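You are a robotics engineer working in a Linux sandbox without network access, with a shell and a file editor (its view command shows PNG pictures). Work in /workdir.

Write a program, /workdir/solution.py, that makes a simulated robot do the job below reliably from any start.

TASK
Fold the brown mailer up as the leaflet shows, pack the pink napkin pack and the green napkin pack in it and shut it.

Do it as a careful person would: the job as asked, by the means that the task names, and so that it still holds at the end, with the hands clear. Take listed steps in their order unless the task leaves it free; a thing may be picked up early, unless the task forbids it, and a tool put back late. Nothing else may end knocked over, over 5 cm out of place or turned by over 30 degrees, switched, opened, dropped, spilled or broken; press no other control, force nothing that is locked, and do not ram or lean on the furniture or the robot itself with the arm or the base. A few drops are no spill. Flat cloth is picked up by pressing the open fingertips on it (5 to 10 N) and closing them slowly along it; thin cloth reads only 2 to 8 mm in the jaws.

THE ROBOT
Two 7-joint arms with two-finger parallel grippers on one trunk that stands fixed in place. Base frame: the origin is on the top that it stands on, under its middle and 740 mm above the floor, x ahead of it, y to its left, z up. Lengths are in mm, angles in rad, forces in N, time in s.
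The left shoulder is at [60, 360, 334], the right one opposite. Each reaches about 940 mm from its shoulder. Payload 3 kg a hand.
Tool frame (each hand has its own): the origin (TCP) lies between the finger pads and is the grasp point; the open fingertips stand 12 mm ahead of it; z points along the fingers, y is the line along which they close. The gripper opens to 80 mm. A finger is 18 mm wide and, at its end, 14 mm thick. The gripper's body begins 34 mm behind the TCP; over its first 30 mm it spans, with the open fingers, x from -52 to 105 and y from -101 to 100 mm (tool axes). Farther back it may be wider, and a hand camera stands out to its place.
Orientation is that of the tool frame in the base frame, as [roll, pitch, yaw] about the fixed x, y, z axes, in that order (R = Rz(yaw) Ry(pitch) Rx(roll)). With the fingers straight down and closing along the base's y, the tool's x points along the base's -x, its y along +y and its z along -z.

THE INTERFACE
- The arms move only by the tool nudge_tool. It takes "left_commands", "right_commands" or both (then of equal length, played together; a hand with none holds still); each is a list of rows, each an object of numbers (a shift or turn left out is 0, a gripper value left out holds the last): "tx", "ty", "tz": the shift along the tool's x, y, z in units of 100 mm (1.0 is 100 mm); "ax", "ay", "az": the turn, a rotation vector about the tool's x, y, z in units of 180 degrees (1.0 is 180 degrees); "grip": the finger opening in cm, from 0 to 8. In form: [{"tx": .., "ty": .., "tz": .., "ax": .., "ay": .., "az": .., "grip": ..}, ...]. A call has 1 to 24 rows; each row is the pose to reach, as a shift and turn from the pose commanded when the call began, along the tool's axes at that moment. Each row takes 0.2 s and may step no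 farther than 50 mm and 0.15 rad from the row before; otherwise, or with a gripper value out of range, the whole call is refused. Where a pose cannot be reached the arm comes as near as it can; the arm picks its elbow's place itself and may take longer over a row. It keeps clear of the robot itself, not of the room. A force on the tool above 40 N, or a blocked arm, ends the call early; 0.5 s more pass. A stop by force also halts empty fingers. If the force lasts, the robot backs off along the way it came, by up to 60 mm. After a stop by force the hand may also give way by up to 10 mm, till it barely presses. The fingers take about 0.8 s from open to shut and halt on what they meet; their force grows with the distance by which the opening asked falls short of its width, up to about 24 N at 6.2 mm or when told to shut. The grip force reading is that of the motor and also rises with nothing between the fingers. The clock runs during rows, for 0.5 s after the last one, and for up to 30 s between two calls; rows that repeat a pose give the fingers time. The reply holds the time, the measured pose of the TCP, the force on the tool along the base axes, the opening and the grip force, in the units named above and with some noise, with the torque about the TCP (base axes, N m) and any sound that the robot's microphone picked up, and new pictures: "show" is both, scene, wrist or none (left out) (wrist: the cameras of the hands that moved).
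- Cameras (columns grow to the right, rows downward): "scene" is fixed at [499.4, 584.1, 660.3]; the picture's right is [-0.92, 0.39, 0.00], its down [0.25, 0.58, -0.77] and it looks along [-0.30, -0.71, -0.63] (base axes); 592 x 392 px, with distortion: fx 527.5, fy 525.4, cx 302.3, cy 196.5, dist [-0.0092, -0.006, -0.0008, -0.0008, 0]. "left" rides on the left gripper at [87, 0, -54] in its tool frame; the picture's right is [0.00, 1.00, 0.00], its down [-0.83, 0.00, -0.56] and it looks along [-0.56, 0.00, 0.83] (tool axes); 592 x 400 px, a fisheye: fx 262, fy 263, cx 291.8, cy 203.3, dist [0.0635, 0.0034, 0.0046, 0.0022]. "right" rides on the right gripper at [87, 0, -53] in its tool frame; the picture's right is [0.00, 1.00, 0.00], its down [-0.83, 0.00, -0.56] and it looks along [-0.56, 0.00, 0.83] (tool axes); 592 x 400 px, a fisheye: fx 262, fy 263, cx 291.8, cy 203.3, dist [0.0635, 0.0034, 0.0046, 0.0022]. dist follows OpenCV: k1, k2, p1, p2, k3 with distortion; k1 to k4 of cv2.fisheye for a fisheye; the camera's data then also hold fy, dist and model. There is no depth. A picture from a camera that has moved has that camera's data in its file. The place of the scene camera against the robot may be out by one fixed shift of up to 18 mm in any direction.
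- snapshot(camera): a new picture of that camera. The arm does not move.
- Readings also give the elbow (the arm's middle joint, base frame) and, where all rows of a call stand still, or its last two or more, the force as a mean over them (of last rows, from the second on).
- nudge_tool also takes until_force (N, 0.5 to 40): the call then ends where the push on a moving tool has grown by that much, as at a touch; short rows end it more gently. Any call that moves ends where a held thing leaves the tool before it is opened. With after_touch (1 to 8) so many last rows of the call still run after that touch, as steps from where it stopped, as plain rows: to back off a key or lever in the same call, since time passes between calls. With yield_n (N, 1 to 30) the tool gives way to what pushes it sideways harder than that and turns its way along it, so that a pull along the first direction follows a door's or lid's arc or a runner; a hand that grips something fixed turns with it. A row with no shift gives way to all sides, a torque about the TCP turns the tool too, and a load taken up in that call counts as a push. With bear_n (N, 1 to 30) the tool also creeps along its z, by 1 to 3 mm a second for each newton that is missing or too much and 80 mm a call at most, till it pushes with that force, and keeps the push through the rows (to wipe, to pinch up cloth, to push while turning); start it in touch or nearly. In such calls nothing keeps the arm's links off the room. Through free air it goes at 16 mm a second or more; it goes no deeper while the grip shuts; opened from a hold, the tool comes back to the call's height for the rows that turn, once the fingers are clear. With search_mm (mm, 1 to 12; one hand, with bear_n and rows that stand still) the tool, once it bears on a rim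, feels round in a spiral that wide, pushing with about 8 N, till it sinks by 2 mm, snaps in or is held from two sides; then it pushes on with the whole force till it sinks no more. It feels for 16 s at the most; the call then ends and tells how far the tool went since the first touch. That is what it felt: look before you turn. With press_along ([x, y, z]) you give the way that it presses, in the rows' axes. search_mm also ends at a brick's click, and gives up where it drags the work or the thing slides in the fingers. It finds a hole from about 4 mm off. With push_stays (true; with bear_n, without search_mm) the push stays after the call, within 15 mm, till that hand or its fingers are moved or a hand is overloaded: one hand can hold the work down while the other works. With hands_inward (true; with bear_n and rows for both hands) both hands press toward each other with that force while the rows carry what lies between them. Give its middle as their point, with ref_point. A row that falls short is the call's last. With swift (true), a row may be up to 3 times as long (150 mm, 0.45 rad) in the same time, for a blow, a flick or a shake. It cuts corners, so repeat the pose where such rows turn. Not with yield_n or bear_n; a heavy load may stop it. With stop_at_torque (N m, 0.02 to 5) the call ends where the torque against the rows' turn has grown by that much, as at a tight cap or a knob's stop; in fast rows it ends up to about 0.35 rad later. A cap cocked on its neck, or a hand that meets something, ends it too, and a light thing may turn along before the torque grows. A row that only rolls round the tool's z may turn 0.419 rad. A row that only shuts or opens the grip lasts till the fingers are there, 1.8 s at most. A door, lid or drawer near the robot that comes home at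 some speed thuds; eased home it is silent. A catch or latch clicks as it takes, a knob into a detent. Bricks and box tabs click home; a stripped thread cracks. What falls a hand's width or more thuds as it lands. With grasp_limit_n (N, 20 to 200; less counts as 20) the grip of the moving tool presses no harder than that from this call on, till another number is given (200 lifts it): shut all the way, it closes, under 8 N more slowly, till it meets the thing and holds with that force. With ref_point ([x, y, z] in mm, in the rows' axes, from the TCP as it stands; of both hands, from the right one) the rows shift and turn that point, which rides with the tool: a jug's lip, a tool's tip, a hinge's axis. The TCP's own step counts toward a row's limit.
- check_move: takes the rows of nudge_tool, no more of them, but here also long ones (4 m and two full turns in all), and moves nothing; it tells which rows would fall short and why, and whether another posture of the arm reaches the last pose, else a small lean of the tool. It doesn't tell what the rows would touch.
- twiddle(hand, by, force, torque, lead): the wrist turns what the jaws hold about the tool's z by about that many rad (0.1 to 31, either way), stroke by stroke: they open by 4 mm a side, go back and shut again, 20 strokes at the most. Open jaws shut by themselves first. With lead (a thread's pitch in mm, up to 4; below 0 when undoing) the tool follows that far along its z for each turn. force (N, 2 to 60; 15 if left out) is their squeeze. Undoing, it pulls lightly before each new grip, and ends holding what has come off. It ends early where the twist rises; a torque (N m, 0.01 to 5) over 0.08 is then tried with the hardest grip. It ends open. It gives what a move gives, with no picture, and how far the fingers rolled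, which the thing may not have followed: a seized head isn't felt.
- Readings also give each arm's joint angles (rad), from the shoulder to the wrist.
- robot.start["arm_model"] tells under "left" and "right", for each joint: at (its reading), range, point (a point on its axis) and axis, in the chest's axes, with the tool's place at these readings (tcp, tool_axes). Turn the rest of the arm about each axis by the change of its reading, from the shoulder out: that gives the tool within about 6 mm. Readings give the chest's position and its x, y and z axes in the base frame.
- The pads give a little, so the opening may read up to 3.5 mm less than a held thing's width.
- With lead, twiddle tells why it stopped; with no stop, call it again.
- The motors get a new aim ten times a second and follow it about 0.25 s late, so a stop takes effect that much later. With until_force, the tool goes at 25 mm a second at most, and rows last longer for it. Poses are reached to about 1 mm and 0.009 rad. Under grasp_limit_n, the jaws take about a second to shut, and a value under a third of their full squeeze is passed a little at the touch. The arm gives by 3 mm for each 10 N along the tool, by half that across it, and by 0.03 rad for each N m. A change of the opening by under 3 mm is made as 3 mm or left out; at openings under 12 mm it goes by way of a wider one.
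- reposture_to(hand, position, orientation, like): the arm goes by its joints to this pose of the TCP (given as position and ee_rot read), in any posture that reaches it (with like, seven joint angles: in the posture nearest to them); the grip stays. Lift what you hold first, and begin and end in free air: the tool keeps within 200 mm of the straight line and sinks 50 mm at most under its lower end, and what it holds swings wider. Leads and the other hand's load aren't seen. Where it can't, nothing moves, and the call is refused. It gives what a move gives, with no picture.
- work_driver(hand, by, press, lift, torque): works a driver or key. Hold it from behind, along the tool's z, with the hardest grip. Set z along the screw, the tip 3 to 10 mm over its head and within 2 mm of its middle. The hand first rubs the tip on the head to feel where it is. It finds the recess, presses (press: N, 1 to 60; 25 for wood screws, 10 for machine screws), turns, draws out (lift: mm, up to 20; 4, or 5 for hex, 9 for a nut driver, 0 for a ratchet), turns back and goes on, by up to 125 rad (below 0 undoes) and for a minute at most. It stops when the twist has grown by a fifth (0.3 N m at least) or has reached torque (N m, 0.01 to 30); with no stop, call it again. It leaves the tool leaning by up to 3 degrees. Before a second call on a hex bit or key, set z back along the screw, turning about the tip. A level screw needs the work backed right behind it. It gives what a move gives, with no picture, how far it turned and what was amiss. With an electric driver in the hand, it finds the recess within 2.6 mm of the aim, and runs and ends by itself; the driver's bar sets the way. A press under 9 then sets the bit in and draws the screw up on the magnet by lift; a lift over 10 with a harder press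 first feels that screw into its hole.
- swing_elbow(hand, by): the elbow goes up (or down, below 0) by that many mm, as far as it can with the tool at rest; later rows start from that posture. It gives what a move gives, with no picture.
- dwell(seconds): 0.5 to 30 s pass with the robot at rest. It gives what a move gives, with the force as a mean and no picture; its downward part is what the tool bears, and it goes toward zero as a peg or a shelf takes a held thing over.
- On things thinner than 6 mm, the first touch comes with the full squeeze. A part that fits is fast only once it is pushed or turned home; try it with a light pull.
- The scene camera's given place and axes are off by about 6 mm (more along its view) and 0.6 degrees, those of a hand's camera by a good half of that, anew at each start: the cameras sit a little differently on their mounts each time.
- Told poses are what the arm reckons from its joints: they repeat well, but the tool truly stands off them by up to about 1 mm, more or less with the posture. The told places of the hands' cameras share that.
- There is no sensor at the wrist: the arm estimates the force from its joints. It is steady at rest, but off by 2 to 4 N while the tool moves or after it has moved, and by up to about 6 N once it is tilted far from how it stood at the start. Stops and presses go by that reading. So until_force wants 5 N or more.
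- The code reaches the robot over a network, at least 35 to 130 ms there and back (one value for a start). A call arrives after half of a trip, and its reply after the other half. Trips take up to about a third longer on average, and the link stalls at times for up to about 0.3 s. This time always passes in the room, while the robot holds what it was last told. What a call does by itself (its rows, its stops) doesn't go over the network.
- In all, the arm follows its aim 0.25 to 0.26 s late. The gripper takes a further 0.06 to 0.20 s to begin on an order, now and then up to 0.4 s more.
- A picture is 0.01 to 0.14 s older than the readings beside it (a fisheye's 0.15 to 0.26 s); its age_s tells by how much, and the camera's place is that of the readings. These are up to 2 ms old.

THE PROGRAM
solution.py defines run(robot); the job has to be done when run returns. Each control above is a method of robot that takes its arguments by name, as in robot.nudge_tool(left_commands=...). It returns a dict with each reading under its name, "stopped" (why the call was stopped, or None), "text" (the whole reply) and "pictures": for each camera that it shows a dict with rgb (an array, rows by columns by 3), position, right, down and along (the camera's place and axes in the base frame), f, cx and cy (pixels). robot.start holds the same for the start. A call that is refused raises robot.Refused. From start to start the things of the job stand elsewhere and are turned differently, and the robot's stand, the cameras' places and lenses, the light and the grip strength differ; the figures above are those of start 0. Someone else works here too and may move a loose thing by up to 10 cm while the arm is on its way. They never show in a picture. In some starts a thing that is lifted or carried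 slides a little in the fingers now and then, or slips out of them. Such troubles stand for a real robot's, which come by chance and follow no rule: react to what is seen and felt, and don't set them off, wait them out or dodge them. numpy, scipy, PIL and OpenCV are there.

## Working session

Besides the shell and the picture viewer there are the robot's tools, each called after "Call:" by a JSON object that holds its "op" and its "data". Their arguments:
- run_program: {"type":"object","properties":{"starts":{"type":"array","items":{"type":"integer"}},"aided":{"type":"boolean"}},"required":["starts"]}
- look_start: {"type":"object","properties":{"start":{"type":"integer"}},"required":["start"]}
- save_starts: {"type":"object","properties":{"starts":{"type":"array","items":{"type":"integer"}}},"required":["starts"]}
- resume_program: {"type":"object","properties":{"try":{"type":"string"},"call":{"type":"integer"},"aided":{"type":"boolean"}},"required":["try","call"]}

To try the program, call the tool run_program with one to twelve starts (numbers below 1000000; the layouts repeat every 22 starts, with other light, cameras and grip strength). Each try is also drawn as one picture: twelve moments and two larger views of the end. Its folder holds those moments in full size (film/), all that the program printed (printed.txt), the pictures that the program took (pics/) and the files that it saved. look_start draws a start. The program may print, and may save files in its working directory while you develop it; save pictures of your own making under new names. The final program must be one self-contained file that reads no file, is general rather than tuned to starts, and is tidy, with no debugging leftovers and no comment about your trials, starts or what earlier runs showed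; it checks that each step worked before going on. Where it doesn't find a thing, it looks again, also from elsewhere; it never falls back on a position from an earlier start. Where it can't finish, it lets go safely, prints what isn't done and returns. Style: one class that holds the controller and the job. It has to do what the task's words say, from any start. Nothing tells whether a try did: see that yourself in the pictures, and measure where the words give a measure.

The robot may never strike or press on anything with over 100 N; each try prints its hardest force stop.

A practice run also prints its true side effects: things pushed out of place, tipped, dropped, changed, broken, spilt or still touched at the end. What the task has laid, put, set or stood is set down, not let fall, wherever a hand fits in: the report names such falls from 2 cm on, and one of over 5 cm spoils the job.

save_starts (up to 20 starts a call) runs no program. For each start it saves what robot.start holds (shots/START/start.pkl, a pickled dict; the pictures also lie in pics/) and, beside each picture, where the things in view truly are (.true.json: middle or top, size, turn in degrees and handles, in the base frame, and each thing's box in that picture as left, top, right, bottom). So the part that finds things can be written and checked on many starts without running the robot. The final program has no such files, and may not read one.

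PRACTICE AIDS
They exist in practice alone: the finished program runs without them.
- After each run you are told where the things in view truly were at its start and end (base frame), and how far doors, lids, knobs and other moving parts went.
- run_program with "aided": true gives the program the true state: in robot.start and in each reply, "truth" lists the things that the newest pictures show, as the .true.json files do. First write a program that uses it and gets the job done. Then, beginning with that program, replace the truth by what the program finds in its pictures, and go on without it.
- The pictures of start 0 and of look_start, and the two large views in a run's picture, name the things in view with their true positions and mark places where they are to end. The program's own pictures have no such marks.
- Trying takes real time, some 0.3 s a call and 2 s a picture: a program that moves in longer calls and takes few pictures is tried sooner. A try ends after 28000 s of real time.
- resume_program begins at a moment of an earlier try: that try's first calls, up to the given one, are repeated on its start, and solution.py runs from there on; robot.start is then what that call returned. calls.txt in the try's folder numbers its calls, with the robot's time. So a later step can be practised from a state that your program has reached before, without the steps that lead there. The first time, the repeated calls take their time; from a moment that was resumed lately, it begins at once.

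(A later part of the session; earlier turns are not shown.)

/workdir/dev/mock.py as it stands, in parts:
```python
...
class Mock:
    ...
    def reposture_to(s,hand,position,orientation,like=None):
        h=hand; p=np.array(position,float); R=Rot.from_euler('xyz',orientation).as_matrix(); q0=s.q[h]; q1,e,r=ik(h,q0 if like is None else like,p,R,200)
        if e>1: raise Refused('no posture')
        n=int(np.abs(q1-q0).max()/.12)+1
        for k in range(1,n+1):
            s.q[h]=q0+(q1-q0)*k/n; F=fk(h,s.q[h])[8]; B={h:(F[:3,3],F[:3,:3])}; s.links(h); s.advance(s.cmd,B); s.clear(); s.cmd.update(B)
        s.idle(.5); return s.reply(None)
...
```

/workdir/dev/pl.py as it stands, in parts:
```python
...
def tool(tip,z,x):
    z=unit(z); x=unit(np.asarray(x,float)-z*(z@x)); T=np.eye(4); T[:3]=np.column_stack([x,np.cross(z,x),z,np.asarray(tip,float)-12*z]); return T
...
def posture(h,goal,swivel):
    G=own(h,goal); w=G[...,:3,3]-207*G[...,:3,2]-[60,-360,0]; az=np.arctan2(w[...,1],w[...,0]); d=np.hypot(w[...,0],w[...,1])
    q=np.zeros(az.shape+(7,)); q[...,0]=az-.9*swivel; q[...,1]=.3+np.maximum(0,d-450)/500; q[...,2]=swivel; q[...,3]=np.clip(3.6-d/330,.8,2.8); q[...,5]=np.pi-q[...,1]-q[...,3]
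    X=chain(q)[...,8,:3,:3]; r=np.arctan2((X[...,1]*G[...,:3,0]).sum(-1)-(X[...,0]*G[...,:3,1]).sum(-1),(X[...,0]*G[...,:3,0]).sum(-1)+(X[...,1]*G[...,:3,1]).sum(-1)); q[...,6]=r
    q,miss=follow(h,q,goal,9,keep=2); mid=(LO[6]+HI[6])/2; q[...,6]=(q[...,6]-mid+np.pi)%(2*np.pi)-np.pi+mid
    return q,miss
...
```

```bash
cd /workdir/dev; cat mock.py
```

```text
"""Own stand-in for the robot: floating compliant hands + card physics, kinematic arms for clearances."""
import numpy as np, mujoco, pickle, json, cv2, copy
from scipy.spatial.transform import Rotation as Rot
from scipy.spatial import ConvexHull
import kin
from kin import fk, ik, logR, box, cyl
def mir(P): return [(-x,y) for x,y in P]
def sym(P): return P+mir(P)[::-1]
def rect(x0,x1,y0,y1): return [(x0,y0),(x1,y0),(x1,y1),(x0,y1)]
EAR=[(94.8,61.5),(145,61.5),(148,64.5),(148,98),(124,112),(94.8,114)]
WING=[(86,121),(98,125),(113,136),(126,152),(134.5,168),(134.5,206),(86,224)]
def panels():
    P={'base':(None,None,None,rect(-98.2,98.2,-59,59)),
     'front wall':('base',(0,-59),(-1,0),rect(-94.8,94.8,-117.5,-59)),
     'back wall':('base',(0,59),(1,0),rect(-94.8,94.8,59,117.7)),
     'lid':('back wall',(0,117.7),(1,0),rect(-86,86,117.7,232.3)),
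     'tuck flap':('lid',(0,232.3),(1,0),sym([(80.5,232.3),(80.5,264),(75,278),(61,284)]))}
    for s,n in ((1,'right'),(-1,'left')):
        f=lambda Q:[(s*x,y) for x,y in Q]
        P[n+' front ear']=('front wall',(s*94.8,-88),(0,-s),f([(x,-y) for x,y in EAR]))
        P[n+' back ear']=('back wall',(s*94.8,88),(0,-s),f(EAR))
        P[n+' outer wall']=('base',(s*98.2,0),(0,-s),f(rect(98.2,157.3,-59.3,59.3)))
        P[n+' wall top']=(n+' outer wall',(s*157.3,0),(0,-s),f(rect(157.3,164.2,-55,55)))
        P[n+' inner wall']=(n+' wall top',(s*164.2,0),(0,-s),f([(164.2,-55),(219.5,-52.5),(219.5,52.5),(164.2,55)]))
        P[n+' lid wing']=('lid',(s*86,175),(0,-s),f(WING))
    return P
PAN=panels()
PAR=dict(k=0.0062,yld=13.,fr=0.0,dens=0.5,mu_t=.4,mu_c=.4,mu_f=1.0,soft=1,tau=2.)   # k: Nm/rad per mm of crease
def fm(a): return ' '.join('%.6g'%x for x in np.ravel(a))
def build(par):
    meshes=[]
    def mesh(P):
        meshes.append('<mesh name="m%d" vertex="%s"/>'%(len(meshes),fm(np.array(P)/1000))); return 'm%d'%(len(meshes)-1)
    def body(n,org):
        pa,pv,ax,poly=PAN[n]; o=np.array([*(pv or (0,0)),1.5]); poly=np.array(poly,float)
        s='<body name="%s" pos="%s">'%(n,fm((o-org)/1000))
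        if pa:
            L=np.ptp(poly@np.array(ax,float))
            s+='<joint name="%s" axis="%g %g 0" stiffness="%g" damping="%g" armature="3e-5" frictionloss="%g" solimpfriction="0.99 0.999 0.001" solreffriction="0.004 1"/>'%(n,*ax,par['k']*L,par['k']*L*.02,par['fr']*L)
        else: s+='<freejoint name="base"/>'
        V=np.array([[x,y,z] for x,y in poly for z in (0,3)])-o
        if len(poly)==4 and len(set(poly[:,0]))==2 and len(set(poly[:,1]))==2:
            g='type="box" pos="%s" size="%s"'%(fm(V.mean(0)/1000),fm(np.ptp(V,axis=0)/2000))
        else: g='type="mesh" mesh="%s"'%mesh(V)
        s+='<geom name="%s" %s density="%g" friction="%g" contype="1" conaffinity="7"/>'%(n,g,par['dens']/.003,par['mu_c'])
        B=lambda x0,x1,y0,y1:'<geom name="%s %g %g" type="box" pos="%s" size="%s" density="%g" friction="%g" contype="1" conaffinity="7"/>'%(n,x0,y0,fm((np.array([x0+x1,y0+y1,3])/2-o)/1000),fm(np.abs([x1-x0,y1-y0,3])/2000),par['dens']/.003,par['mu_c'])
        if n=='base':
            s=s.replace('size="0.0982','size="0.0895')
            for k in (1,-1): s+=B(k*94,k*98.2,-59,59)+''.join(B(k*89.5,k*94,*y) for y in ((-59,-43),(-18.5,18.5),(43,59)))
        if 'inner' in n:
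            k=np.sign(pv[0]); s+=B(k*219.5,k*224.2,20,41)+B(k*219.5,k*224.2,-41,-20)
        return s+''.join(body(c,o) for c in PAN if PAN[c][0]==n)+'</body>'
    W=body('base',np.zeros(3)); A='';E=''
    for n in ('pink','green'):
        W+='<body name="%s"><freejoint name="%s"/><geom name="%s" type="box" size=".0525 .026 .008" mass=".03" friction=".5" contype="1" conaffinity="7"/></body>'%(n,n,n)
    for h in ('left','right'):
        W+='<body name="%s_aim" mocap="true"><site name="%s_aim"/></body>'%(h,h)
        W+='<body name="%s_hand" gravcomp="1"><freejoint name="%s"/><inertial pos="0 0 0" mass="3" diaginertia=".03 .03 .03"/><site name="%s"/>'%(h,h,h)
        for i,P in enumerate(kin.HAND): W+='<geom name="%s_%s" type="mesh" mesh="%s" contype="2" conaffinity="4" friction=".5"/>'%(h,['palm','block','cam','stalk'][i],mesh(P))
        for k in (1,-1):
            W+='<body name="%s_f%d" gravcomp="1"><inertial pos="0 0 0" mass=".1" diaginertia="1e-5 1e-5 1e-5"/><joint name="%s_f%d" type="slide" axis="0 %d 0" range="0 .04" damping="150" solreflimit=".004 1" solimplimit=".99 .999 .001"/>'%(h,k,h,k,k)
            W+='<geom name="%s_f%d" type="mesh" mesh="%s" contype="2" conaffinity="4" friction="%g" priority="1"/></body>'%(h,k,mesh(kin.FINGER*[1,k,1]),par['mu_f'])
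            A+='<position name="%s_f%d" joint="%s_f%d" kp="7800" forcerange="-24 24"/>'%(h,k,h,k)
        W+='</body>'; E+='<joint joint1="%s_f1" joint2="%s_f-1" solref=".004 1" solimp=".99 .999 .001"/>'%(h,h)
        for i,(k,b) in enumerate([(6700,280),(6700,280),(3300,200),(33,2),(33,2),(33,2)]):
            A+='<position site="%s" refsite="%s_aim" gear="%s" kp="%g" kv="%g"/>'%(h,h,fm(np.eye(6)[i]),k,b)
        for i in kin.LINK:
            W+='<body name="%s_l%d" mocap="true">'%(h,i)+''.join('<geom name="%s_l%d_%d" type="mesh" mesh="%s" contype="0" conaffinity="0"/>'%(h,i,j,mesh(P*([1,-1,1] if h=='left' else 1))) for j,P in enumerate(kin.LINK[i]))+'</body>'
    for i,P in enumerate([cyl([0,0,0],[0,0,1],46,3,75),box((-100,55),(-30,30),(80,105)),cyl([0,0,0],[0,0,1],20,75,900)]):
        W+='<geom name="post%d" type="mesh" mesh="%s" contype="0" conaffinity="0"/>'%(i,mesh(P))
    W+='<body name="table" mocap="true"><geom name="table" type="box" size=".38 .7 .015" friction="%g" contype="4" conaffinity="3"/></body>'%par['mu_t']
    return '''<mujoco><compiler angle="radian"/><option timestep=".002" integrator="implicitfast" cone="elliptic" impratio="10"><flag multiccd="enable"/></option>
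    <default><geom solref=".01 1" solimp=".98 .999 .0005"/></default><asset>%s</asset><worldbody>%s</worldbody><equality>%s</equality><actuator>%s</actuator></mujoco>'''%(''.join(meshes),W,E,A)
def quat(R): return Rot.from_matrix(R).as_quat(scalar_first=True)
EDGE=dict(zip(range(22),[415,392,405,298,448,390,392,408,298,335,340,398,298,392,350,402,298,438,455,650,650,358]))
class Refused(Exception): pass
class Mock:
    Refused=Refused
    def __init__(s,start,par=None,pose=None,edge=None,warn=12):
        s.par={**PAR,**(par or {})}; s.m=m=mujoco.MjModel.from_xml_string(build(s.par)); s.d=d=mujoco.MjData(m); s.warn=warn
        a=m.joint('base').dofadr[0]; m.dof_armature[a:a+6]=[.3,.3,.3,.002,.002,.002]; m.dof_damping[a:a+6]=[2,2,2,.01,.01,.01]; mujoco.mj_setConst(m,d)
        st=pickle.load(open(f'/workdir/shots/{start}/start.pkl','rb'))
        T={t['name']:t for k in (start%22,start%22+22) for t in json.load(open(f'/workdir/shots/{k}/pics/000_scene.true.json'))['things']}
        for n,k in (('base','brown mailer'),('pink','pink napkin pack'),('green','green napkin pack')):
            c,y=list(T[k]['centre']),T[k]['yaw']
            if n=='base':
                c[2]=1.5
                if pose is not None: c[:2],y=pose[:2],pose[2]
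            d.joint(n).qpos=[*np.array(c)/1000,*quat(Rot.from_euler('z',y,degrees=True).as_matrix())]
        d.mocap_pos[m.body('table').mocapid[0]]=[((edge or EDGE[start%22])-380)/1000,0,-.015]
        s.q={};s.cmd={};s.grip={}
        for h in ('left','right'):
            s.q[h]=np.array(st[h+'_joint angles']); F=fk(h,s.q[h])[8]; s.cmd[h]=(F[:3,3],F[:3,:3]); s.grip[h]=80
            d.joint(h).qpos=[*F[:3,3]/1000,*quat(F[:3,:3])]; s.aim(h,*s.cmd[h])
            for k in (1,-1): d.joint(f'{h}_f{k}').qpos=.04; d.actuator(f'{h}_f{k}').ctrl=.04
            s.links(h)
        s.names=[n for n in PAN if n!='base']; s.adr=np.array([m.joint(n).qposadr[0] for n in s.names]); s.vadr=np.array([m.joint(n).dofadr[0] for n in s.names])
        s.rest=np.zeros(len(s.names))
        gid=lambda p:[i for i in range(m.ngeom) if m.geom(i).name.startswith(p)]
        arm={h:[i for i in gid(h+'_') ] for h in ('left','right')}; nm=lambda i:m.geom(i).name
        s.pairs=[(a,b) for a in arm['left'] for b in arm['right'] if not('_l0' in nm(a) and '_l0' in nm(b))]
        card=[m.geom(n).id for n in PAN]
        for h in arm:
            for a in arm[h]:
                n=nm(a)[len(h):]
                if n[:3] in('_l0','_l1','_l2'): continue
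                s.pairs+=[(a,b) for b in gid('post')]
                if n[:2]!='_f': s.pairs.append((a,m.geom('table').id))
                if n[:3] not in ('_l3','_l4'): s.pairs+=[(a,b) for b in gid(h+'_l0')+gid(h+'_l1')+gid(h+'_l2')]
                if n[:2]=='_l': s.pairs+=[(a,b) for b in card]
        s.pairs=np.array(s.pairs)
        s.locked=set(); s.frames=[]; s.log={}; s.touch={}; s.low={}; s.ncall=0; s.faces={}
        mujoco.mj_forward(m,d); s.start={**s.reply(None),'pictures':st['pictures'],'arm_model':st['arm_model']}
    def load(s,run,t):
        import glob
        st={};T={}
        for r in pickle.load(open(glob.glob(f'/workdir/runs/{run}*')[0]+'/log.pkl','rb')):
            if r.get('time_s',0)<=t+.01: st.update(r); T.update({x['name']:x for x in r.get('truth',[])})
        d=s.d
        for n,k in (('base','brown mailer'),('pink','pink napkin pack'),('green','green napkin pack')):
            if k in T: d.joint(n).qpos=[*np.array(T[k]['centre'][:2])/1000,.0015 if n=='base' else T[k]['centre'][2]/1000,*quat(Rot.from_euler('z',T[k]['yaw'],degrees=True).as_matrix())]
        for i,n in enumerate(s.names): d.qpos[s.adr[i]]=s.rest[i]=np.radians(T.get('brown mailer '+n,{}).get('now',0))
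        for h in s.q:
            s.q[h]=np.array(st[h+'_joint angles']); p=np.array(st[h+'_position']); R=Rot.from_euler('xyz',st[h+'_ee_rot']).as_matrix(); s.cmd[h]=(p,R); s.grip[h]=g=st[h+'_gripper_width']
            d.joint(h).qpos=[*p/1000,*quat(R)]; s.aim(h,p,R); s.links(h)
            for k in (1,-1): d.joint(f'{h}_f{k}').qpos=g/2000; d.actuator(f'{h}_f{k}').ctrl=g/2000
        for h,c in st.get('cmd',{}).items(): s.cmd[h]=c; s.aim(h,*c)
        s.plastic(); mujoco.mj_forward(s.m,d); s.start={**s.start,**s.reply(None)}
    def aim(s,h,p,R):
        i=s.m.body(h+'_aim').mocapid[0]; s.d.mocap_pos[i]=p/1000; mujoco.mju_mat2Quat(s.d.mocap_quat[i],np.ascontiguousarray(R).ravel())
    def links(s,h):
        for i,F in enumerate(fk(h,s.q[h])[:8]):
            k=s.m.body(f'{h}_l{i}').mocapid[0]; s.d.mocap_pos[k]=F[:3,3]/1000; mujoco.mju_mat2Quat(s.d.mocap_quat[k],np.ascontiguousarray(F[:3,:3]).ravel())
    def force(s,h):
        b=s.d.body(h+'_hand'); i=s.m.body(h+'_aim').mocapid[0]; R=b.xmat.reshape(3,3); v=s.d.joint(h).qvel[:3]
        return R@(np.array([6700,6700,3300])*(R.T@(b.xpos-s.d.mocap_pos[i]))+np.array([280,280,200])*(R.T@v))
    def plastic(s):
        q=s.d.qpos[s.adr]; y=np.radians(s.par['yld']); w=np.maximum(y,.405*np.abs(q))
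        s.rest+=(np.clip(s.rest,q-w,q+w)-s.rest)*.01/s.par['tau']
        e=s.rest-q
        if s.par['soft']: e=e*y/np.maximum(y,np.abs(s.rest)*.68)
        s.m.qpos_spring[s.adr]=q+np.clip(e,-y,y)
    def clear(s):
        m,d=s.m,s.d; a,b=s.pairs.T
        near=np.linalg.norm(d.geom_xpos[a]-d.geom_xpos[b],axis=1)-m.geom_rbound[a]-m.geom_rbound[b]<s.warn/1000
        for i,j in s.pairs[near]:
            x=mujoco.mj_geomDistance(m,d,i,j,s.warn/1000+.001,None)*1000
            if x<s.warn and x!=0:
                k=m.geom(i).name+'|'+m.geom(j).name
                if k.endswith('table') and x>s.warn/3: continue
                s.log[k]=min(s.log.get(k,99),round(x))
        f=np.zeros(6)
        for i,c in enumerate(d.contact[:d.ncon]):
            n=[m.geom(c.geom1).name,m.geom(c.geom2).name]
            if any('_' in x for x in n):
                mujoco.mj_contactForce(m,d,i,f); k='|'.join(sorted(x.replace('_f-1','_f').replace('_f1','_f') for x in n)); s.touch[k]=max(s.touch.get(k,0),round(f[0],1))
    def dump(s,f): pickle.dump(dict(qpos=s.d.qpos.copy(),ctrl=s.d.ctrl.copy(),mp=s.d.mocap_pos.copy(),mq=s.d.mocap_quat.copy(),rest=s.rest.copy(),q=dict(s.q),cmd=dict(s.cmd),grip=dict(s.grip)),open(f,'wb'))
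    def restore(s,f):
        o=pickle.load(open(f,'rb')); d=s.d; d.qpos[:]=o['qpos']; d.qvel[:]=0; d.ctrl[:]=o['ctrl']; d.mocap_pos[:]=o['mp']; d.mocap_quat[:]=o['mq']; s.rest=o['rest']; s.q=o['q']; s.cmd=o['cmd']; s.grip=o['grip']
        s.plastic(); mujoco.mj_forward(s.m,d); s.start={**s.start,**s.reply(None)}
    def advance(s,A,B,T=.2,until=None,f0=None):
        n=max(1,int(round(T/.01))); W={h:logR(A[h][1].T@B[h][1]) for h in B}
        for k in range(1,n+1):
            for h in B: s.aim(h,A[h][0]+(B[h][0]-A[h][0])*k/n,A[h][1]@cv2.Rodrigues(W[h]*k/n)[0])
            mujoco.mj_step(s.m,s.d,5); s.plastic()
            for h in B:
                F=s.force(h)
                if np.linalg.norm(F)>40 or (until and np.linalg.norm(F-f0[h])>until): return 'stopped (%s hand): force %.0f N'%(h,np.linalg.norm(F))
    def solve(s,h,p,R):
        s.q[h],e,r=ik(h,s.q[h],p,R); s.links(h)
        if e>1 or r>.01: s.log[h+' short']=max(s.log.get(h+' short',0),round(e+r*200))
        mg=np.minimum(s.q[h]-kin.LO,kin.HI-s.q[h]); j=mg.argmin()
        if mg[j]<.02: s.log[f'{h} q{j+1}']=round(s.q[h][j],2)
    def nudge_tool(s,left_commands=None,right_commands=None,show=None,until_force=None,bear_n=None,**kw):
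        C={h:c for h,c in (('left',left_commands),('right',right_commands)) if c}; base=dict(s.cmd); stop=None; f0={h:s.force(h) for h in C}
        if bear_n:
            h=next(iter(C))
            for i in range(2*len(C[h])):
                p,R=s.cmd[h]; B={h:(p+R[:,2]*np.clip((bear_n+s.force(h)@R[:,2])*.15,-2,2),R)}; s.advance(s.cmd,B,.1); s.cmd.update(B)
            s.idle(.5); return s.reply(None,show)
        n=len(next(iter(C.values()))); assert n<=24
        for i in range(n):
            B={};T=.2
            for h,c in C.items():
                r=c[i]; p,R=base[h]; B[h]=(p+R@np.array([r.get(k,0) for k in ('tx','ty','tz')])*100,R@cv2.Rodrigues(np.array([r.get(k,0) for k in ('ax','ay','az')],float)*np.pi)[0])
                dd=np.linalg.norm(B[h][0]-s.cmd[h][0]); w=logR(s.cmd[h][1].T@B[h][1])
                if dd>50.01 or (np.linalg.norm(w)>.1501 and (np.linalg.norm(w[:2])>1e-3 or abs(w[2])>.419)): raise Refused('row too long')
                if until_force: T=max(T,dd/25)
                if 'grip' in r:
                    if abs(r['grip']*10-s.grip[h])>1 and dd<.01 and np.linalg.norm(w)<1e-4: T=.9
                    s.grip[h]=r['grip']*10
                    for k in (1,-1): s.d.actuator(f'{h}_f{k}').ctrl=s.grip[h]/2000-(.003 if s.grip[h]==0 else 0)
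                s.solve(h,*B[h])
            stop=s.advance(s.cmd,B,T,until_force,f0); s.clear()
            if stop:
                for h in C: b=s.d.body(h+'_hand'); s.cmd[h]=(b.xpos*1000,b.xmat.reshape(3,3).copy()); s.aim(h,*s.cmd[h])
                break
            s.cmd.update(B)
        s.idle(.5); return s.reply(stop,show)
    def idle(s,T):
        for k in range(int(T/.01)): mujoco.mj_step(s.m,s.d,5); s.plastic()
    def dwell(s,seconds): s.idle(min(seconds,8)); return s.reply(None)
    def snapshot(s,camera): return s.reply(None)
    def reposture_to(s,hand,position,orientation,like=None):
        h=hand; p=np.array(position,float); R=Rot.from_euler('xyz',orientation).as_matrix(); q0=s.q[h]; q1,e,r=ik(h,q0 if like is None else like,p,R,200)
        if e>1: raise Refused('no posture')
        n=int(np.abs(q1-q0).max()/.12)+1
        for k in range(1,n+1):
            s.q[h]=q0+(q1-q0)*k/n; F=fk(h,s.q[h])[8]; B={h:(F[:3,3],F[:3,:3])}; s.links(h); s.advance(s.cmd,B); s.clear(); s.cmd.update(B)
        s.idle(.5); return s.reply(None)
    def reply(s,stop,show=None):
        d=s.d; r=dict(stopped=stop,text='',time_s=round(d.time,1),pictures={}); s.ncall+=1
        for h in s.q:
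            b=d.body(h+'_hand'); r[h+'_position']=list(b.xpos*1000); r[h+'_ee_rot']=list(Rot.from_matrix(b.xmat.reshape(3,3)).as_euler('xyz'))
            r[h+'_contact_force']=list(np.round(s.force(h),1)); r[h+'_gripper_width']=round(d.joint(h+'_f1').qpos[0]*2000,1); r[h+'_joint angles']=[round(float(x),3) for x in s.q[h]]
            r[h+'_grip_force']=round(-d.actuator(h+'_f1').force[0],1); r[h+'_elbow']=list(fk(h,s.q[h])[4][:3,3])
        T=[]
        for n,k in (('base','brown mailer'),('pink','pink napkin pack'),('green','green napkin pack')):
            R=d.body(n).xmat.reshape(3,3); T.append(dict(name=k,centre=list(np.round(d.body(n).xpos*1000,1)),yaw=round(np.degrees(np.arctan2(R[1,0],R[0,0])),1),tilt=round(np.degrees(np.arccos(min(1,R[2,2]))))))
        r['truth']=T+[dict(name='brown mailer '+n,now=round(np.degrees(d.qpos[a]),1)) for n,a in zip(s.names,s.adr)]
        if s.log: print('      !!',{k:float(v) for k,v in s.log.items()}); s.log={}
        if show: s.frames.append(s.render())
        return r
    def touched(s):
        t={k:float(v) for k,v in s.touch.items() if v>0}; s.touch={}; return t
    def render(s,views=((200,35),(-90,89.9)),size=440,span=620,arms=True):
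        m,d=s.m,s.d; c=d.body('base').xpos*1000+[0,0,60]; R=d.body('base').xmat.reshape(3,3); yaw=np.arctan2(R[1,0],R[0,0]); out=[]
        for az,el in views:
            a,e=np.radians(az)+yaw,np.radians(el); w=np.array([np.cos(a)*np.cos(e),np.sin(a)*np.cos(e),np.sin(e)]); u=np.array([-np.sin(a),np.cos(a),0]); v=np.cross(u,w); B=np.array([u,v,w])
            im=np.full((size,size,3),235,np.uint8); zb=np.full((size,size),-1e9); wire=[]; Y,X=np.mgrid[:size,:size]
                n=m.geom(g).name
                if g not in s.faces:
                    V=box(*[(-x,x) for x in m.geom_size[g]]) if m.geom_type[g]==6 else m.mesh_vert[m.mesh_vertadr[m.geom_dataid[g]]:][:m.mesh_vertnum[m.geom_dataid[g]]].astype(float)
                    H=ConvexHull(V); s.faces[g]=(V*1000,H.simplices,H.equations[:,:3])
                V,S,N=s.faces[g]; G=d.geom_xmat[g].reshape(3,3); P=(V@G.T+d.geom_xpos[g]*1000-c)@B.T*size/span+[size/2,size/2,0]; N=N@G.T@B.T
                if '_l' in n or n.startswith('post'):
                    if arms: wire.append((cv2.convexHull(P[:,:2].astype(np.int32)),(200,0,0) if 'left_' in n else (0,0,200) if 'right_' in n else (0,0,0)))
                    continue
                col=np.array((190,150,120) if n=='table' else (255,200,200) if 'left_' in n else (200,200,255) if 'right_' in n else (180,120,255) if n=='pink' else (80,200,80) if n=='green' else (60,120,200) if 'ear' in n or 'wing' in n else (120,200,230) if 'inner' in n or 'tuck' in n else (90,160,210))
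                for t,nn in zip(S,N):
                    if nn[2]<1e-3: continue
                    T=P[t]; x0,y0=np.clip(T[:,:2].min(0).astype(int),0,size); x1,y1=np.clip(T[:,:2].max(0).astype(int)+2,0,size)
                    if x1<=x0 or y1<=y0: continue
                    k=np.zeros((y1-y0,x1-x0),np.uint8); cv2.fillConvexPoly(k,np.round((T[:,:2]-[x0,y0])*16).astype(np.int32),1,shift=4)
                    z=np.clip(T[0,2]-(nn[0]*(X[y0:y1,x0:x1]-T[0,0])+nn[1]*(Y[y0:y1,x0:x1]-T[0,1]))/nn[2],T[:,2].min(),T[:,2].max()); k=(k>0)&(z>zb[y0:y1,x0:x1])
                    zb[y0:y1,x0:x1][k]=z[k]; im[y0:y1,x0:x1][k]=col*(.55+.45*abs(nn@[.4,-.5,.77]))
            for hh,col in wire: cv2.polylines(im,[hh],True,col,1)
            cv2.putText(im,'%d t%.0f'%(s.ncall,d.time),(4,14),0,.5,(0,0,0),1); out.append(im)
        return np.hstack(out)
    def film(s,f='/workdir/v/s.png',n=2):
        F=list(s.frames)
        if not F: return
        while len(F)%n: F.append(F[0]*0)
        cv2.imwrite(f,np.vstack([np.hstack(F[i:i+n]) for i in range(0,len(F),n)]))
if __name__=='__main__':
    import sys,time
    t=time.time(); r=Mock(int(sys.argv[1])); ns={}
    if len(sys.argv)>2: r.load(sys.argv[2],float(sys.argv[3]))
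    exec(open('/workdir/solution.py').read(),ns); ns['run'](r); r.film(); print('real',time.time()-t)
```

View /workdir/start0/pics/000_scene.png

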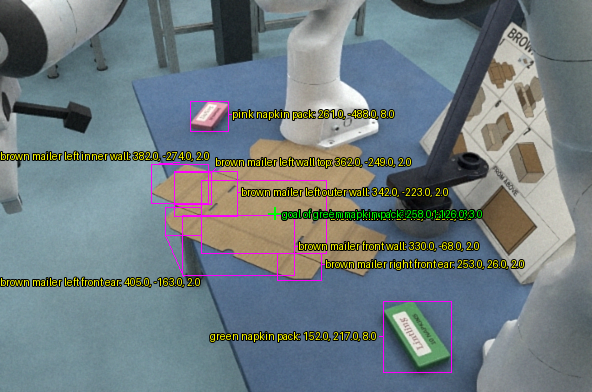

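```bash
cd /workdir; ls runs; ls runs/022_start18; ls runs/022_start18/film; ls v | head -80; cat dev/cam.py dev/mont.py; sed -n 1,81p dev/kin.py
```

```text
003_start19
004_start20
005_start18
006_start18
007_start18
009_start18
010_start18
011_start18
012_start18
013_start18
014_start18
015_start18
016_start18
017_start18
018_start18
019_start18
020_start18
021_start18
022_start18
023_start18
calls.txt
film
film.png
log.pkl
pics
printed.txt
solution.py
00_205s.png
01_216s.png
02_216s.png
03_228s.png
04_242s.png
05_255s.png
06_255s.png
07_270s.png
08_284s.png
09_294s.png
10_294s.png
11_294s.png
a.png
b.png
m0.png
m1.png
s.png
import numpy as np, cv2, json
def load(f):
    c=json.load(open(f.replace('.png','.json'))); c['rgb']=cv2.imread(f)[:,:,::-1].copy(); return c
def project(c,P):
    P=np.asarray(P,float); d=P-np.array(c['position'])
    x=d@np.array(c['right']); y=d@np.array(c['down']); z=d@np.array(c['along']); k=c['dist']
    if c['model']=='fisheye':
        r=np.hypot(x,y)+1e-9; t=np.arctan2(r,z); t2=t*t
        s=t*(1+t2*(k[0]+t2*(k[1]+t2*(k[2]+t2*k[3]))))/r
        u,v=x*s,y*s
    else:
        z=np.maximum(z,1); x=x/z;y=y/z;r2=x*x+y*y; g=1+r2*(k[0]+r2*(k[1]+r2*k[4]))
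        u=x*g+2*k[2]*x*y+k[3]*(r2+2*x*x); v=y*g+k[2]*(r2+2*y*y)+2*k[3]*x*y
    return np.stack([c['cx']+c['f']*u,c['cy']+c['fy']*v],-1)
def rect(c,o,ex,ey,xr,yr,s):
    xs=np.arange(xr[0],xr[1],1/s); ys=np.arange(yr[1],yr[0],-1/s)
    X,Y=np.meshgrid(xs,ys); P=np.array(o)+X[...,None]*np.array(ex)+Y[...,None]*np.array(ey)
    uv=project(c,P).astype(np.float32)
    return cv2.remap(c['rgb'],uv[...,0],uv[...,1],cv2.INTER_CUBIC)
def grid(im,xr,yr,s,st=20):
    im=im.copy(); o=im.copy()
    for x in range(int(np.ceil(xr[0]/st))*st,xr[1],st):
        u=int((x-xr[0])*s); cv2.line(o,(u,0),(u,im.shape[0]),(255,255,0),1); cv2.putText(im,str(x),(u+1,12),0,.35,(255,255,255),1);cv2.putText(o,str(x),(u+1,12),0,.35,(255,255,255),1)
    for y in range(int(np.ceil(yr[0]/st))*st,yr[1],st):
        v=int((yr[1]-y)*s); cv2.line(o,(0,v),(im.shape[1],v),(255,255,0),1); cv2.putText(im,str(y),(0,v-1),0,.35,(255,255,255),1);cv2.putText(o,str(y),(0,v-1),0,.35,(255,255,255),1)
    return cv2.addWeighted(im,.8,o,.2,0)
import cv2, numpy as np, glob, sys
run=sorted(glob.glob('/workdir/runs/*'))[-1] if len(sys.argv)<2 or sys.argv[1]=='-' else glob.glob('/workdir/runs/'+sys.argv[1]+'*')[0]
pat=sys.argv[2] if len(sys.argv)>2 else '*'
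fs=sorted(glob.glob(run+'/pics/*'+pat+'*.png'))
fs=[f for f in fs if '/000_' not in f]
if len(sys.argv)>3: fs=eval('fs['+sys.argv[3]+']')
ims=[]
for f in fs:
    im=cv2.resize(cv2.imread(f),(592,400)); cv2.putText(im,f.split('/')[-1][:-4],(5,20),0,.6,(0,255,255),2); ims.append(im)
n=3 if len(ims)>4 else 2
while len(ims)%n: ims.append(ims[0]*0)
cv2.imwrite('/workdir/v/a.png',np.vstack([np.hstack(ims[i:i+n]) for i in range(0,len(ims),n)])); print(run,len(fs))
import numpy as np
from scipy.spatial.transform import Rotation as Rot
from scipy.spatial import ConvexHull
LO=np.array([-2.862,-1.728,-2.862,0.105,-2.862,-0.576,-3.648]); HI=np.array([2.862,1.728,2.862,3.037,2.862,3.124,2.077])
DH=[(0,0,334),(0,-90,0),(0,90,316),(82.5,90,0),(-82.5,-90,384),(0,90,0),(88,90,0)]
MIR=np.diag([1.,-1,1,1])
def _T(a,al,d):
    c,s=np.cos(np.radians(al)),np.sin(np.radians(al))
    return np.array([[1,0,0,a],[0,c,-s,-s*d],[0,s,c,c*d],[0,0,0,1.]])
TS=[_T(*x) for x in DH]
def rz(t):
    c,s=np.cos(t),np.sin(t); return np.array([[c,-s,0,0],[s,c,0,0],[0,0,1,0],[0,0,0,1.]])
TOOL=rz(np.pi*.75); TOOL[2,3]=207.2
SG=np.array([1,1,1,-1,1,-1,1.]); OFF=np.array([0,0,0,0,0,np.pi,np.pi/4])
def fk(h,q):
    """frames of link0..7 and tool"""
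    t=SG*q+OFF; T=np.eye(4); T[:3,3]=[60,-360,0]; F=[T]
    for i in range(7): T=T@TS[i]@rz(t[i]); F.append(T)
    F.append(T@TOOL)
    if h=='left': F=[MIR@f@MIR for f in F]
    return F
def jac(h,F):
    F=np.array(F); sg=SG*(-1 if h=='left' else 1)
    ax=F[1:8,:3,2]*sg[:,None]
    return np.vstack([np.cross(ax,F[8,:3,3]-F[1:8,:3,3]).T/1000,ax.T])
def logR(R):
    w=np.array([R[2,1]-R[1,2],R[0,2]-R[2,0],R[1,0]-R[0,1]])/2; s=np.linalg.norm(w)
    if s<1e-9: return w
    return w/s*np.arctan2(s,(np.trace(R)-1)/2)
def ik(h,q,p,R,n=30):
    q=np.array(q,float)
    for it in range(n):
        F=fk(h,q); e=np.r_[(p-F[8][:3,3])/1000,logR(R@F[8][:3,:3].T)]
        if np.abs(e).max()<1e-5: break
        J=jac(h,F); free=np.ones(7)
        for k in range(3):
            Jf=J*free; dq=Jf.T@np.linalg.solve(Jf@Jf.T+1e-5*np.eye(6),e)
            bad=((q+dq>HI)&(q>=HI-1e-6))|((q+dq<LO)&(q<=LO+1e-6))
            if not bad.any(): break
            free[bad]=0
        q=np.clip(q+dq*min(1,.3/np.abs(dq).max()),LO,HI)
    return q,np.linalg.norm(e[:3])*1000,np.linalg.norm(e[3:])
def cyl(c,ax,r,a,b,n=12,ch=0):
    ax=np.array(ax,float); ax/=np.linalg.norm(ax); u=np.cross(ax,[.3,.5,.8]); u/=np.linalg.norm(u); v=np.cross(ax,u)
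    t=np.arange(n)*2*np.pi/n; ring=np.cos(t)[:,None]*u+np.sin(t)[:,None]*v
    L=[(a,r),(b,r)] if not ch else [(a,r-ch),(a+ch,r),(b-ch,r),(b,r-ch)]
    return np.vstack([np.array(c)+ax*z+ring*rr for z,rr in L])
def box(x,y,z): return np.array([[a,b,c] for a in x for b in y for c in z],float)
X,Y,Z=np.eye(3)
LINK={0:[np.vstack([box((-154,-60),(-90,90),(0,15)),cyl([0,0,0],Z,75,0,15),cyl([0,0,0],Z,57,100,140),box((-130,-100),(-55,55),(0,75))])],
 1:[np.vstack([cyl([0,0,0],Z,55,-192,-150),cyl([0,0,0],Y,55,-129,0,ch=15)])],
 2:[np.vstack([cyl([0,0,0],Y,55,-194,-150),cyl([0,0,0],Z,55,0,129,ch=15)])],
 3:[np.vstack([cyl([0,0,0],Z,55,-121,-90),cyl([82.5,0,0],Y,55,0,111,ch=15)])],
 4:[np.vstack([cyl([-82.5,0,0],Y,55,95,124),cyl([0,0,0],Z,55,0,111,ch=15)])],
 5:[np.vstack([cyl([0,0,0],Z,55,-265,-210),box((-25,25),(50,95),(-130,-120))]),np.vstack([box((-25,25),(50,95),(-130,-120)),box((-30,30),(80,128),(-55,-45))]),np.vstack([cyl([0,0,0],Y,50,44,130,ch=15),box((-30,30),(80,128),(-55,-45))])],
 6:[np.vstack([cyl([0,0,0],Z,48,-44,56,ch=8),cyl([88,0,0],Y,44,-51,82,ch=8)])],
 7:[np.vstack([cyl([0,0,0],Z,44,52,107),cyl([0,0,84],[1,1,0],20,0,95,ch=5)])]}
# hand in the tool frame
def handpts():
    P=[]
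    for z,x,y in [(-34,12,92),(-38,24,99),(-46,30,102),(-70,31.6,103),(-95,30,101),(-104,24,97)]:
        P+=list(box((-x,x),(-y+8,y-8),(z,)))+list(box((-x+7,x-7),(-y,y),(z,)))
    return np.array(P)
def rbox(c,R,s): return np.array(c)+box((-s[0],s[0]),(-s[1],s[1]),(-s[2],s[2]))@R.T
RC=Rot.from_rotvec([0,-np.radians(34.1),0]).as_matrix()
HAND=[handpts(),box((-53,-30),(-18,18),(-89,-50)),rbox([94.5,0,-70],RC,(13,13,14)),np.vstack([box((31,33),(-5,5),(-102,-90)),box((82,86),(-5,5),(-82,-71))])]
FINGER=np.vstack([box((-10.5,10.5),(8,26.4),(-42,-28)),box((-8.7,8.7),(0,14),(-6,12))])
if __name__=='__main__':
    import pickle,cv2
    from cam import *
    ims=[]
    for s in (2,15,4,10):
        d=pickle.load(open(f'../shots/{s}/start.pkl','rb')); c=d['pictures']['scene']; im=cv2.resize(c['rgb'],None,fx=1.5,fy=1.5)
        for h in ('left','right'):
            F=fk(h,np.array(d[h+'_joint angles'])); print(F[8][:3,3]-d[h+'_position'],logR(F[8][:3,:3].T@Rot.from_euler('xyz',d[h+'_ee_rot']).as_matrix()))
            G=[(F[i],p*([1,-1,1] if h=='left' else 1)) for i in LINK for p in LINK[i]]+[(F[8],p) for p in HAND]+[(F[8],(FINGER+[0,40,0])*[1,k,1]) for k in (1,-1)]
            for T,p in G:
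                uv=project(c,p@T[:3,:3].T+T[:3,3])*1.5+.25
                cv2.polylines(im,[cv2.convexHull(uv.astype(np.int32))],True,(255,0,0),1)
        ims.append(cv2.resize(im,(888,600)))
    cv2.imwrite('../v/a.png',np.vstack([np.hstack(ims[:2]),np.hstack(ims[2:])])[:,:,::-1])
```

```bash
cd /workdir/dev; cat > e16.py <<'E'
def run(robot):
    s=robot.start
    for h in ('left','right'):
        k=1 if h=='left' else -1
        for p,z,x,sw in (((330,480*k,300),(0,0,-1),(-1,0,0),0),((330,480*k,300),(0,0,-1),(-1,0,0),.6),((330,200*k,250),(.4,0,-1),(0,k,0),-.5),((330,200*k,250),(.4,0,-1),(0,-k,0),-.5),((330,480*k,300),(0,0,-1),(-1,0,0),0)):
            T=tool(p,z,x); q,m=posture(h,T,sw); t0=s['time_s']; q0=np.array(s[h+'_joint angles'])
            try: s=robot.reposture_to(hand=h,position=T[:3,3].tolist(),orientation=Rot.from_matrix(T[:3,:3]).as_euler('xyz').tolist(),like=q.tolist())
            except robot.Refused as e: print('refused',e); continue
            print(h,'dt %.1f'%(s['time_s']-t0),'dq %.2f'%np.abs(q-q0).max(),'qerr',np.array(s[h+'_joint angles'])-q,'perr %.1f'%np.linalg.norm(s[h+'_position']-T[:3,3]),s['stopped'],np.array(s[h+'_contact_force']))
    print(s['text'][:300])
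E
(sed '/^if __name__/,$d' pl.py; cat e16.py) > ../solution.py
```

```text
(no output)
```

Call:
{"op": "run_program", "data": {"starts": [18,1,4]}}

```text
start 18: the program ran to its end; ended at 36 s after 10 calls; force stops 0; side effects: none; picture: runs/024_start18/film.png
truly, at the start (base frame, mm): brown mailer middle [273.0, -32.0, 2.0], turned 86.0 degrees; pink napkin pack middle [264.0, -484.0, 8.0], turned -18.0 degrees; brown mailer inside top [269.0, -32.0, 3.0], turned 86.0 degrees; green napkin pack middle [283.0, 312.0, 8.0], turned -13.0 degrees; brown mailer right front ear middle [369.0, 82.0, 2.0], turned to -0.0 degrees (shut 90.0, open 0.0); brown mailer front wall middle [361.0, -38.0, 2.0], turned to 0.0 degrees (shut 90.0, open 0.0); brown mailer left front ear middle [352.0, -159.0, 2.0], turned to -0.0 degrees (shut 90.0, open 0.0); brown mailer right wall top middle [285.0, 128.0, 2.0], turned to 0.0 degrees (shut 90.0, open 0.0); brown mailer right inner wall middle [287.0, 161.0, 2.0], turned to 0.0 degrees (shut 90.0, open 0.0); brown mailer right outer wall middle [282.0, 96.0, 2.0], turned to -0.0 degrees (shut 90.0, open 0.0); brown mailer left inner wall middle [260.0, -225.0, 2.0], turned to 0.0 degrees (shut 90.0, open 0.0); brown mailer left wall top middle [262.0, -193.0, 2.0], turned to 0.0 degrees (shut 90.0, open 0.0); brown mailer left outer wall middle [264.0, -160.0, 2.0], turned to -0.0 degrees (shut 90.0, open 0.0)
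truly, at the end (base frame, mm): brown mailer middle [273.0, -32.0, 2.0], turned 86.0 degrees; pink napkin pack middle [264.0, -484.0, 8.0], turned -18.0 degrees; brown mailer inside top [269.0, -32.0, 3.0], turned 86.0 degrees; green napkin pack middle [283.0, 312.0, 8.0], turned -13.0 degrees; brown mailer left inner wall middle [260.0, -225.0, 2.0], turned to 0.0 degrees (shut 90.0, open 0.0); brown mailer left wall top middle [262.0, -193.0, 2.0], turned to 0.0 degrees (shut 90.0, open 0.0); brown mailer left front ear middle [352.0, -159.0, 2.0], turned to -0.0 degrees (shut 90.0, open 0.0); brown mailer right inner wall middle [287.0, 161.0, 2.0], turned to 0.0 degrees (shut 90.0, open 0.0)
truly, parts that move: brown mailer right front ear turns from 90 (shut) to 0 (open) degrees: -0 at the start, -0 to -0 on the way, -0 at the end; brown mailer front wall turns from 90 (shut) to 0 (open) degrees: 0 at the start, 0 to 0 on the way, 0 at the end; brown mailer left front ear turns from 90 (shut) to 0 (open) degrees: -0 at the start, -0 to -0 on the way, -0 at the end; brown mailer right wall top turns from 90 (shut) to 0 (open) degrees: 0 at the start, 0 to 0 on the way, 0 at the end; brown mailer right inner wall turns from 90 (shut) to 0 (open) degrees: 0 at the start, 0 to 0 on the way, 0 at the end; brown mailer right outer wall turns from 90 (shut) to 0 (open) degrees: -0 at the start, -0 to -0 on the way, -0 at the end; brown mailer left inner wall turns from 90 (shut) to 0 (open) degrees: 0 at the start, 0 to 0 on the way, 0 at the end; brown mailer left wall top turns from 90 (shut) to 0 (open) degrees: 0 at the start, 0 to 0 on the way, 0 at the end
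left dt 2.4 dq 0.95 qerr [-0. -0.  0.  0. -0. -0. -0.] perr 0.4 None [ 1.1 -0.1  0.2]
left dt 1.7 dq 0.65 qerr [ 0.06  0.03 -0.05  0.01 -0.04 -0.03  0.04] perr 0.1 None [-0.4  0.8  0.1]
left dt 4.4 dq 2.03 qerr [ 0.15 -0.07 -0.14 -0.02 -0.13  0.12  0.1 ] perr 0.5 None [0.4 1.8 0.8]
left dt 5.0 dq 3.24 qerr [ 0.15 -0.07 -0.15 -0.02 -0.13  0.12  0.09] perr 0.8 None [ 1.   2.  -0.5]
left dt 4.9 dq 2.98 qerr [-0.  0.  0.  0. -0. -0. -0.] perr 0.4 None [ 0.2  1.6 -0.2]
right dt 1.8 dq 0.63 qerr [-0. -0.  0.  0. -0. -0.  0.] perr 0.4 None [-1.1 -0.1 -0.2]
right dt 1.8 dq 0.65 qerr [ 0.06  0.03 -0.05  0.   -0.05 -0.02  0.04] perr 0.2 None [-1.2 -0.5 -0.3]
right dt 4.4 dq 2.03 qerr [ 0.15 -0.07 -0.14 -0.02 -0.13  0.12  0.09] perr 0.7 None [-0.5 -1.5 -0.5]
right dt 5.0 dq 3.23 qerr [ 0.15 -0.07 -0.15 -0.02 -0.13  0.12  0.09] perr 0.4 None [-0.1  2.   0.7]
right dt 4.9 dq 2.99 qerr [-0.   -0.    0.01  0.    0.   -0.    0.  ] perr 0.2 None [-0.8  0.6 -1.3]
time_s: 36.3
left_position: [330.0, 480.2, 311.7]
left_ee_rot: [3.141, 0.0, 3.138]
left_contact_force: [0.3, 0.0, 0.0]
left_wrist_torque: [-0.21, -0.02, 0.03]
left_gripper_width: 80.1
left_grip_force: 0.1
left_joint angles: [-0.419, -0.819, 0.0, 2.836, 0.0, 1.124, -0.422]
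left_elbow: [-99.0, 288.9,

start 1: the program ran to its end; ended at 36 s after 10 calls; force stops 0; side effects: none; picture: runs/024_start1/film.png
truly, at the start (base frame, mm): brown mailer middle [234.0, 10.0, 2.0], turned 72.0 degrees; pink napkin pack middle [235.0, -324.0, 8.0], turned -79.0 degrees; brown mailer inside top [231.0, 11.0, 3.0], turned 72.0 degrees; green napkin pack middle [207.0, 324.0, 8.0], turned 45.0 degrees; brown mailer left front ear middle [281.0, -132.0, 2.0], turned to -0.0 degrees (shut 90.0, open 0.0); brown mailer front wall middle [319.0, -16.0, 2.0], turned to 0.0 degrees (shut 90.0, open 0.0); brown mailer left wall top middle [186.0, -143.0, 2.0], turned to 0.0 degrees (shut 90.0, open 0.0); brown mailer left outer wall middle [196.0, -112.0, 2.0], turned to -0.0 degrees (shut 90.0, open 0.0); brown mailer left inner wall middle [176.0, -174.0, 2.0], turned to 0.0 degrees (shut 90.0, open 0.0); brown mailer right front ear middle [354.0, 99.0, 2.0], turned to -0.0 degrees (shut 90.0, open 0.0)
truly, at the end (base frame, mm): brown mailer middle [234.0, 10.0, 2.0], turned 72.0 degrees; pink napkin pack middle [235.0, -324.0, 8.0], turned -79.0 degrees; brown mailer inside top [231.0, 11.0, 3.0], turned 72.0 degrees; green napkin pack middle [207.0, 324.0, 8.0], turned 45.0 degrees; brown mailer right inner wall middle [293.0, 194.0, 2.0], turned to 0.0 degrees (shut 90.0, open 0.0); brown mailer right wall top middle [283.0, 164.0, 2.0], turned to 0.0 degrees (shut 90.0, open 0.0)
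truly, parts that move: brown mailer left front ear turns from 90 (shut) to 0 (open) degrees: -0 at the start, -0 to -0 on the way, -0 at the end; brown mailer front wall turns from 90 (shut) to 0 (open) degrees: 0 at the start, 0 to 0 on the way, 0 at the end; brown mailer left wall top turns from 90 (shut) to 0 (open) degrees: 0 at the start, 0 to 0 on the way, 0 at the end; brown mailer left outer wall turns from 90 (shut) to 0 (open) degrees: -0 at the start, -0 to -0 on the way, -0 at the end; brown mailer left inner wall turns from 90 (shut) to 0 (open) degrees: 0 at the start, 0 to 0 on the way, 0 at the end; brown mailer right front ear turns from 90 (shut) to 0 (open) degrees: -0 at the start, -0 to -0 on the way, -0 at the end; brown mailer right inner wall turns from 90 (shut) to 0 (open) degrees: 0 at the start, 0 to 0 on the way, 0 at the end; brown mailer right wall top turns from 90 (shut) to 0 (open) degrees: 0 at the start, 0 to 0 on the way, 0 at the end
left dt 2.4 dq 0.98 qerr [-0.   -0.   -0.    0.    0.    0.   -0.01] perr 0.8 None [-0.4 -1.2 -1.2]
left dt 1.7 dq 0.65 qerr [ 0.06  0.03 -0.05  0.01 -0.05 -0.03  0.05] perr 0.5 None [-0.1 -0.8 -1.1]
left dt 4.3 dq 2.03 qerr [ 0.15 -0.07 -0.14 -0.02 -0.13  0.11  0.09] perr 0.3 None [ 2.1 -0.1 -1.1]
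left dt 5.0 dq 3.23 qerr [ 0.15 -0.07 -0.14 -0.02 -0.13  0.12  0.09] perr 0.2 None [ 0.6 -1.  -2. ]
left dt 4.8 dq 2.99 qerr [-0. -0.  0.  0. -0.  0. -0.] perr 0.4 None [ 0.8 -0.5  0.2]
right dt 2.0 dq 0.73 qerr [-0.  0.  0. -0. -0.  0. -0.] perr 0.9 None [1.  0.  0.7]
right dt 1.7 dq 0.65 qerr [ 0.06  0.03 -0.05  0.   -0.05 -0.02  0.04] perr 0.5 None [ 0.8 -0.3  0.7]
right dt 4.3 dq 2.03 qerr [ 0.15 -0.07 -0.15 -0.02 -0.13  0.11  0.09] perr 0.1 None [0.6 1.3 1. ]
right dt 5.0 dq 3.23 qerr [ 0.15 -0.08 -0.15 -0.02 -0.14  0.12  0.09] perr 0.5 None [0.3 0.5 0.3]
right dt 4.9 dq 2.98 qerr [ 0. -0. -0.  0. -0. -0.  0.] perr 0.5 None [ 0.4  1.3 -1.7]
time_s: 36.1
left_position: [330.0, 480.5, 312.0]
left_ee_rot: [3.141, -0.002, 3.14]
left_contact_force: [0.6, -0.3, 0.1]
left_wrist_torque: [-0.09, 0.09, 0.1]
left_gripper_width: 80.0
left_grip_force: 0.0
left_joint angles: [-0.419, -0.819, 0.0, 2.834, -0.002, 1.126, -0.419]
left_elbow: [-99.0, 289

start 4: the program ran to its end; ended at 35 s after 10 calls; force stops 0; side effects: none; picture: runs/024_start4/film.png
truly, at the start (base frame, mm): brown mailer middle [282.0, 36.0, 2.0], turned 86.0 degrees; pink napkin pack middle [128.0, -163.0, 8.0], turned 162.0 degrees; brown mailer inside top [278.0, 36.0, 3.0], turned 86.0 degrees; green napkin pack middle [313.0, 378.0, 8.0], turned 153.0 degrees; brown mailer left front ear middle [361.0, -91.0, 2.0], turned to -0.0 degrees (shut 90.0, open 0.0); brown mailer front wall middle [370.0, 30.0, 2.0], turned to 0.0 degrees (shut 90.0, open 0.0); brown mailer left wall top middle [271.0, -125.0, 2.0], turned to 0.0 degrees (shut 90.0, open 0.0); brown mailer left outer wall middle [273.0, -92.0, 2.0], turned to -0.0 degrees (shut 90.0, open 0.0); brown mailer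 left inner wall middle [269.0, -157.0, 2.0], turned to 0.0 degrees (shut 90.0, open 0.0); brown mailer right front ear middle [377.0, 151.0, 2.0], turned to -0.0 degrees (shut 90.0, open 0.0); brown mailer right inner wall middle [295.0, 229.0, 2.0], turned to 0.0 degrees (shut 90.0, open 0.0); brown mailer right wall top middle [293.0, 196.0, 2.0], turned to 0.0 degrees (shut 90.0, open 0.0)
truly, at the end (base frame, mm): brown mailer middle [282.0, 36.0, 2.0], turned 86.0 degrees; pink napkin pack middle [128.0, -163.0, 8.0], turned 162.0 degrees; brown mailer inside top [278.0, 36.0, 3.0], turned 86.0 degrees; green napkin pack middle [313.0, 378.0, 8.0], turned 153.0 degrees; brown mailer right inner wall middle [295.0, 229.0, 2.0], turned to 0.0 degrees (shut 90.0, open 0.0); brown mailer right wall top middle [293.0, 196.0, 2.0], turned to 0.0 degrees (shut 90.0, open 0.0); brown mailer right outer wall middle [291.0, 164.0, 2.0], turned to -0.0 degrees (shut 90.0, open 0.0)
truly, parts that move: brown mailer left front ear turns from 90 (shut) to 0 (open) degrees: -0 at the start, -0 to -0 on the way, -0 at the end; brown mailer front wall turns from 90 (shut) to 0 (open) degrees: 0 at the start, 0 to 0 on the way, 0 at the end; brown mailer left wall top turns from 90 (shut) to 0 (open) degrees: 0 at the start, 0 to 0 on the way, 0 at the end; brown mailer left outer wall turns from 90 (shut) to 0 (open) degrees: -0 at the start, -0 to -0 on the way, -0 at the end; brown mailer left inner wall turns from 90 (shut) to 0 (open) degrees: 0 at the start, 0 to 0 on the way, 0 at the end; brown mailer right front ear turns from 90 (shut) to 0 (open) degrees: -0 at the start, -0 to -0 on the way, -0 at the end; brown mailer right inner wall turns from 90 (shut)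 to 0 (open) degrees: 0 at the start, 0 to 0 on the way, 0 at the end; brown mailer right wall top turns from 90 (shut) to 0 (open) degrees: 0 at the start, 0 to 0 on the way, 0 at the end
left dt 1.7 dq 0.58 qerr [-0. -0.  0. -0.  0.  0. -0.] perr 0.7 None [ 0.  -0.2  1.5]
left dt 1.7 dq 0.65 qerr [ 0.06  0.03 -0.05  0.01 -0.05 -0.02  0.04] perr 0.6 None [-1.  -1.3  0.5]
left dt 4.3 dq 2.03 qerr [ 0.15 -0.07 -0.14 -0.02 -0.13  0.12  0.09] perr 0.6 None [ 0.1 -0.2 -0.7]
left dt 5.0 dq 3.23 qerr [ 0.16 -0.07 -0.15 -0.02 -0.13  0.12  0.09] perr 0.3 None [-0.4 -0.2  0.4]
left dt 4.7 dq 2.98 qerr [-0. -0.  0.  0.  0. -0. -0.] perr 0.3 None [ 0.1 -1.8  0.4]
right dt 2.2 dq 0.86 qerr [-0.   -0.    0.01  0.    0.   -0.   -0.  ] perr 0.5 None [ 0.2 -0.8 -0.6]
right dt 1.7 dq 0.65 qerr [ 0.07  0.03 -0.05  0.01 -0.05 -0.03  0.04] perr 0.5 None [-0.7 -1.1  1.3]
right dt 4.3 dq 2.02 qerr [ 0.15 -0.07 -0.14 -0.02 -0.13  0.12  0.09] perr 0.3 None [ 0.6 -1.1  0.3]
right dt 5.0 dq 3.23 qerr [ 0.15 -0.07 -0.15 -0.02 -0.13  0.12  0.09] perr 0.5 None [-0.4 -0.9 -0.3]
right dt 4.7 dq 2.98 qerr [ 0.  0. -0. -0. -0.  0. -0.] perr 0.6 None [-1.3  1.3 -0.8]
time_s: 35.3
left_position: [330.0, 480.2, 312.0]
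left_ee_rot: [-3.141, 0.002, 3.138]
left_contact_force: [-1.5, -0.7, 0.1]
left_wrist_torque: [0.08, -0.12, -0.1]
left_gripper_width: 80.0
left_grip_force: 0.1
left_joint angles: [-0.419, -0.82, 0.0, 2.838, 0.0, 1.124, -0.424]
left_elbow: [-100.0, 288
```

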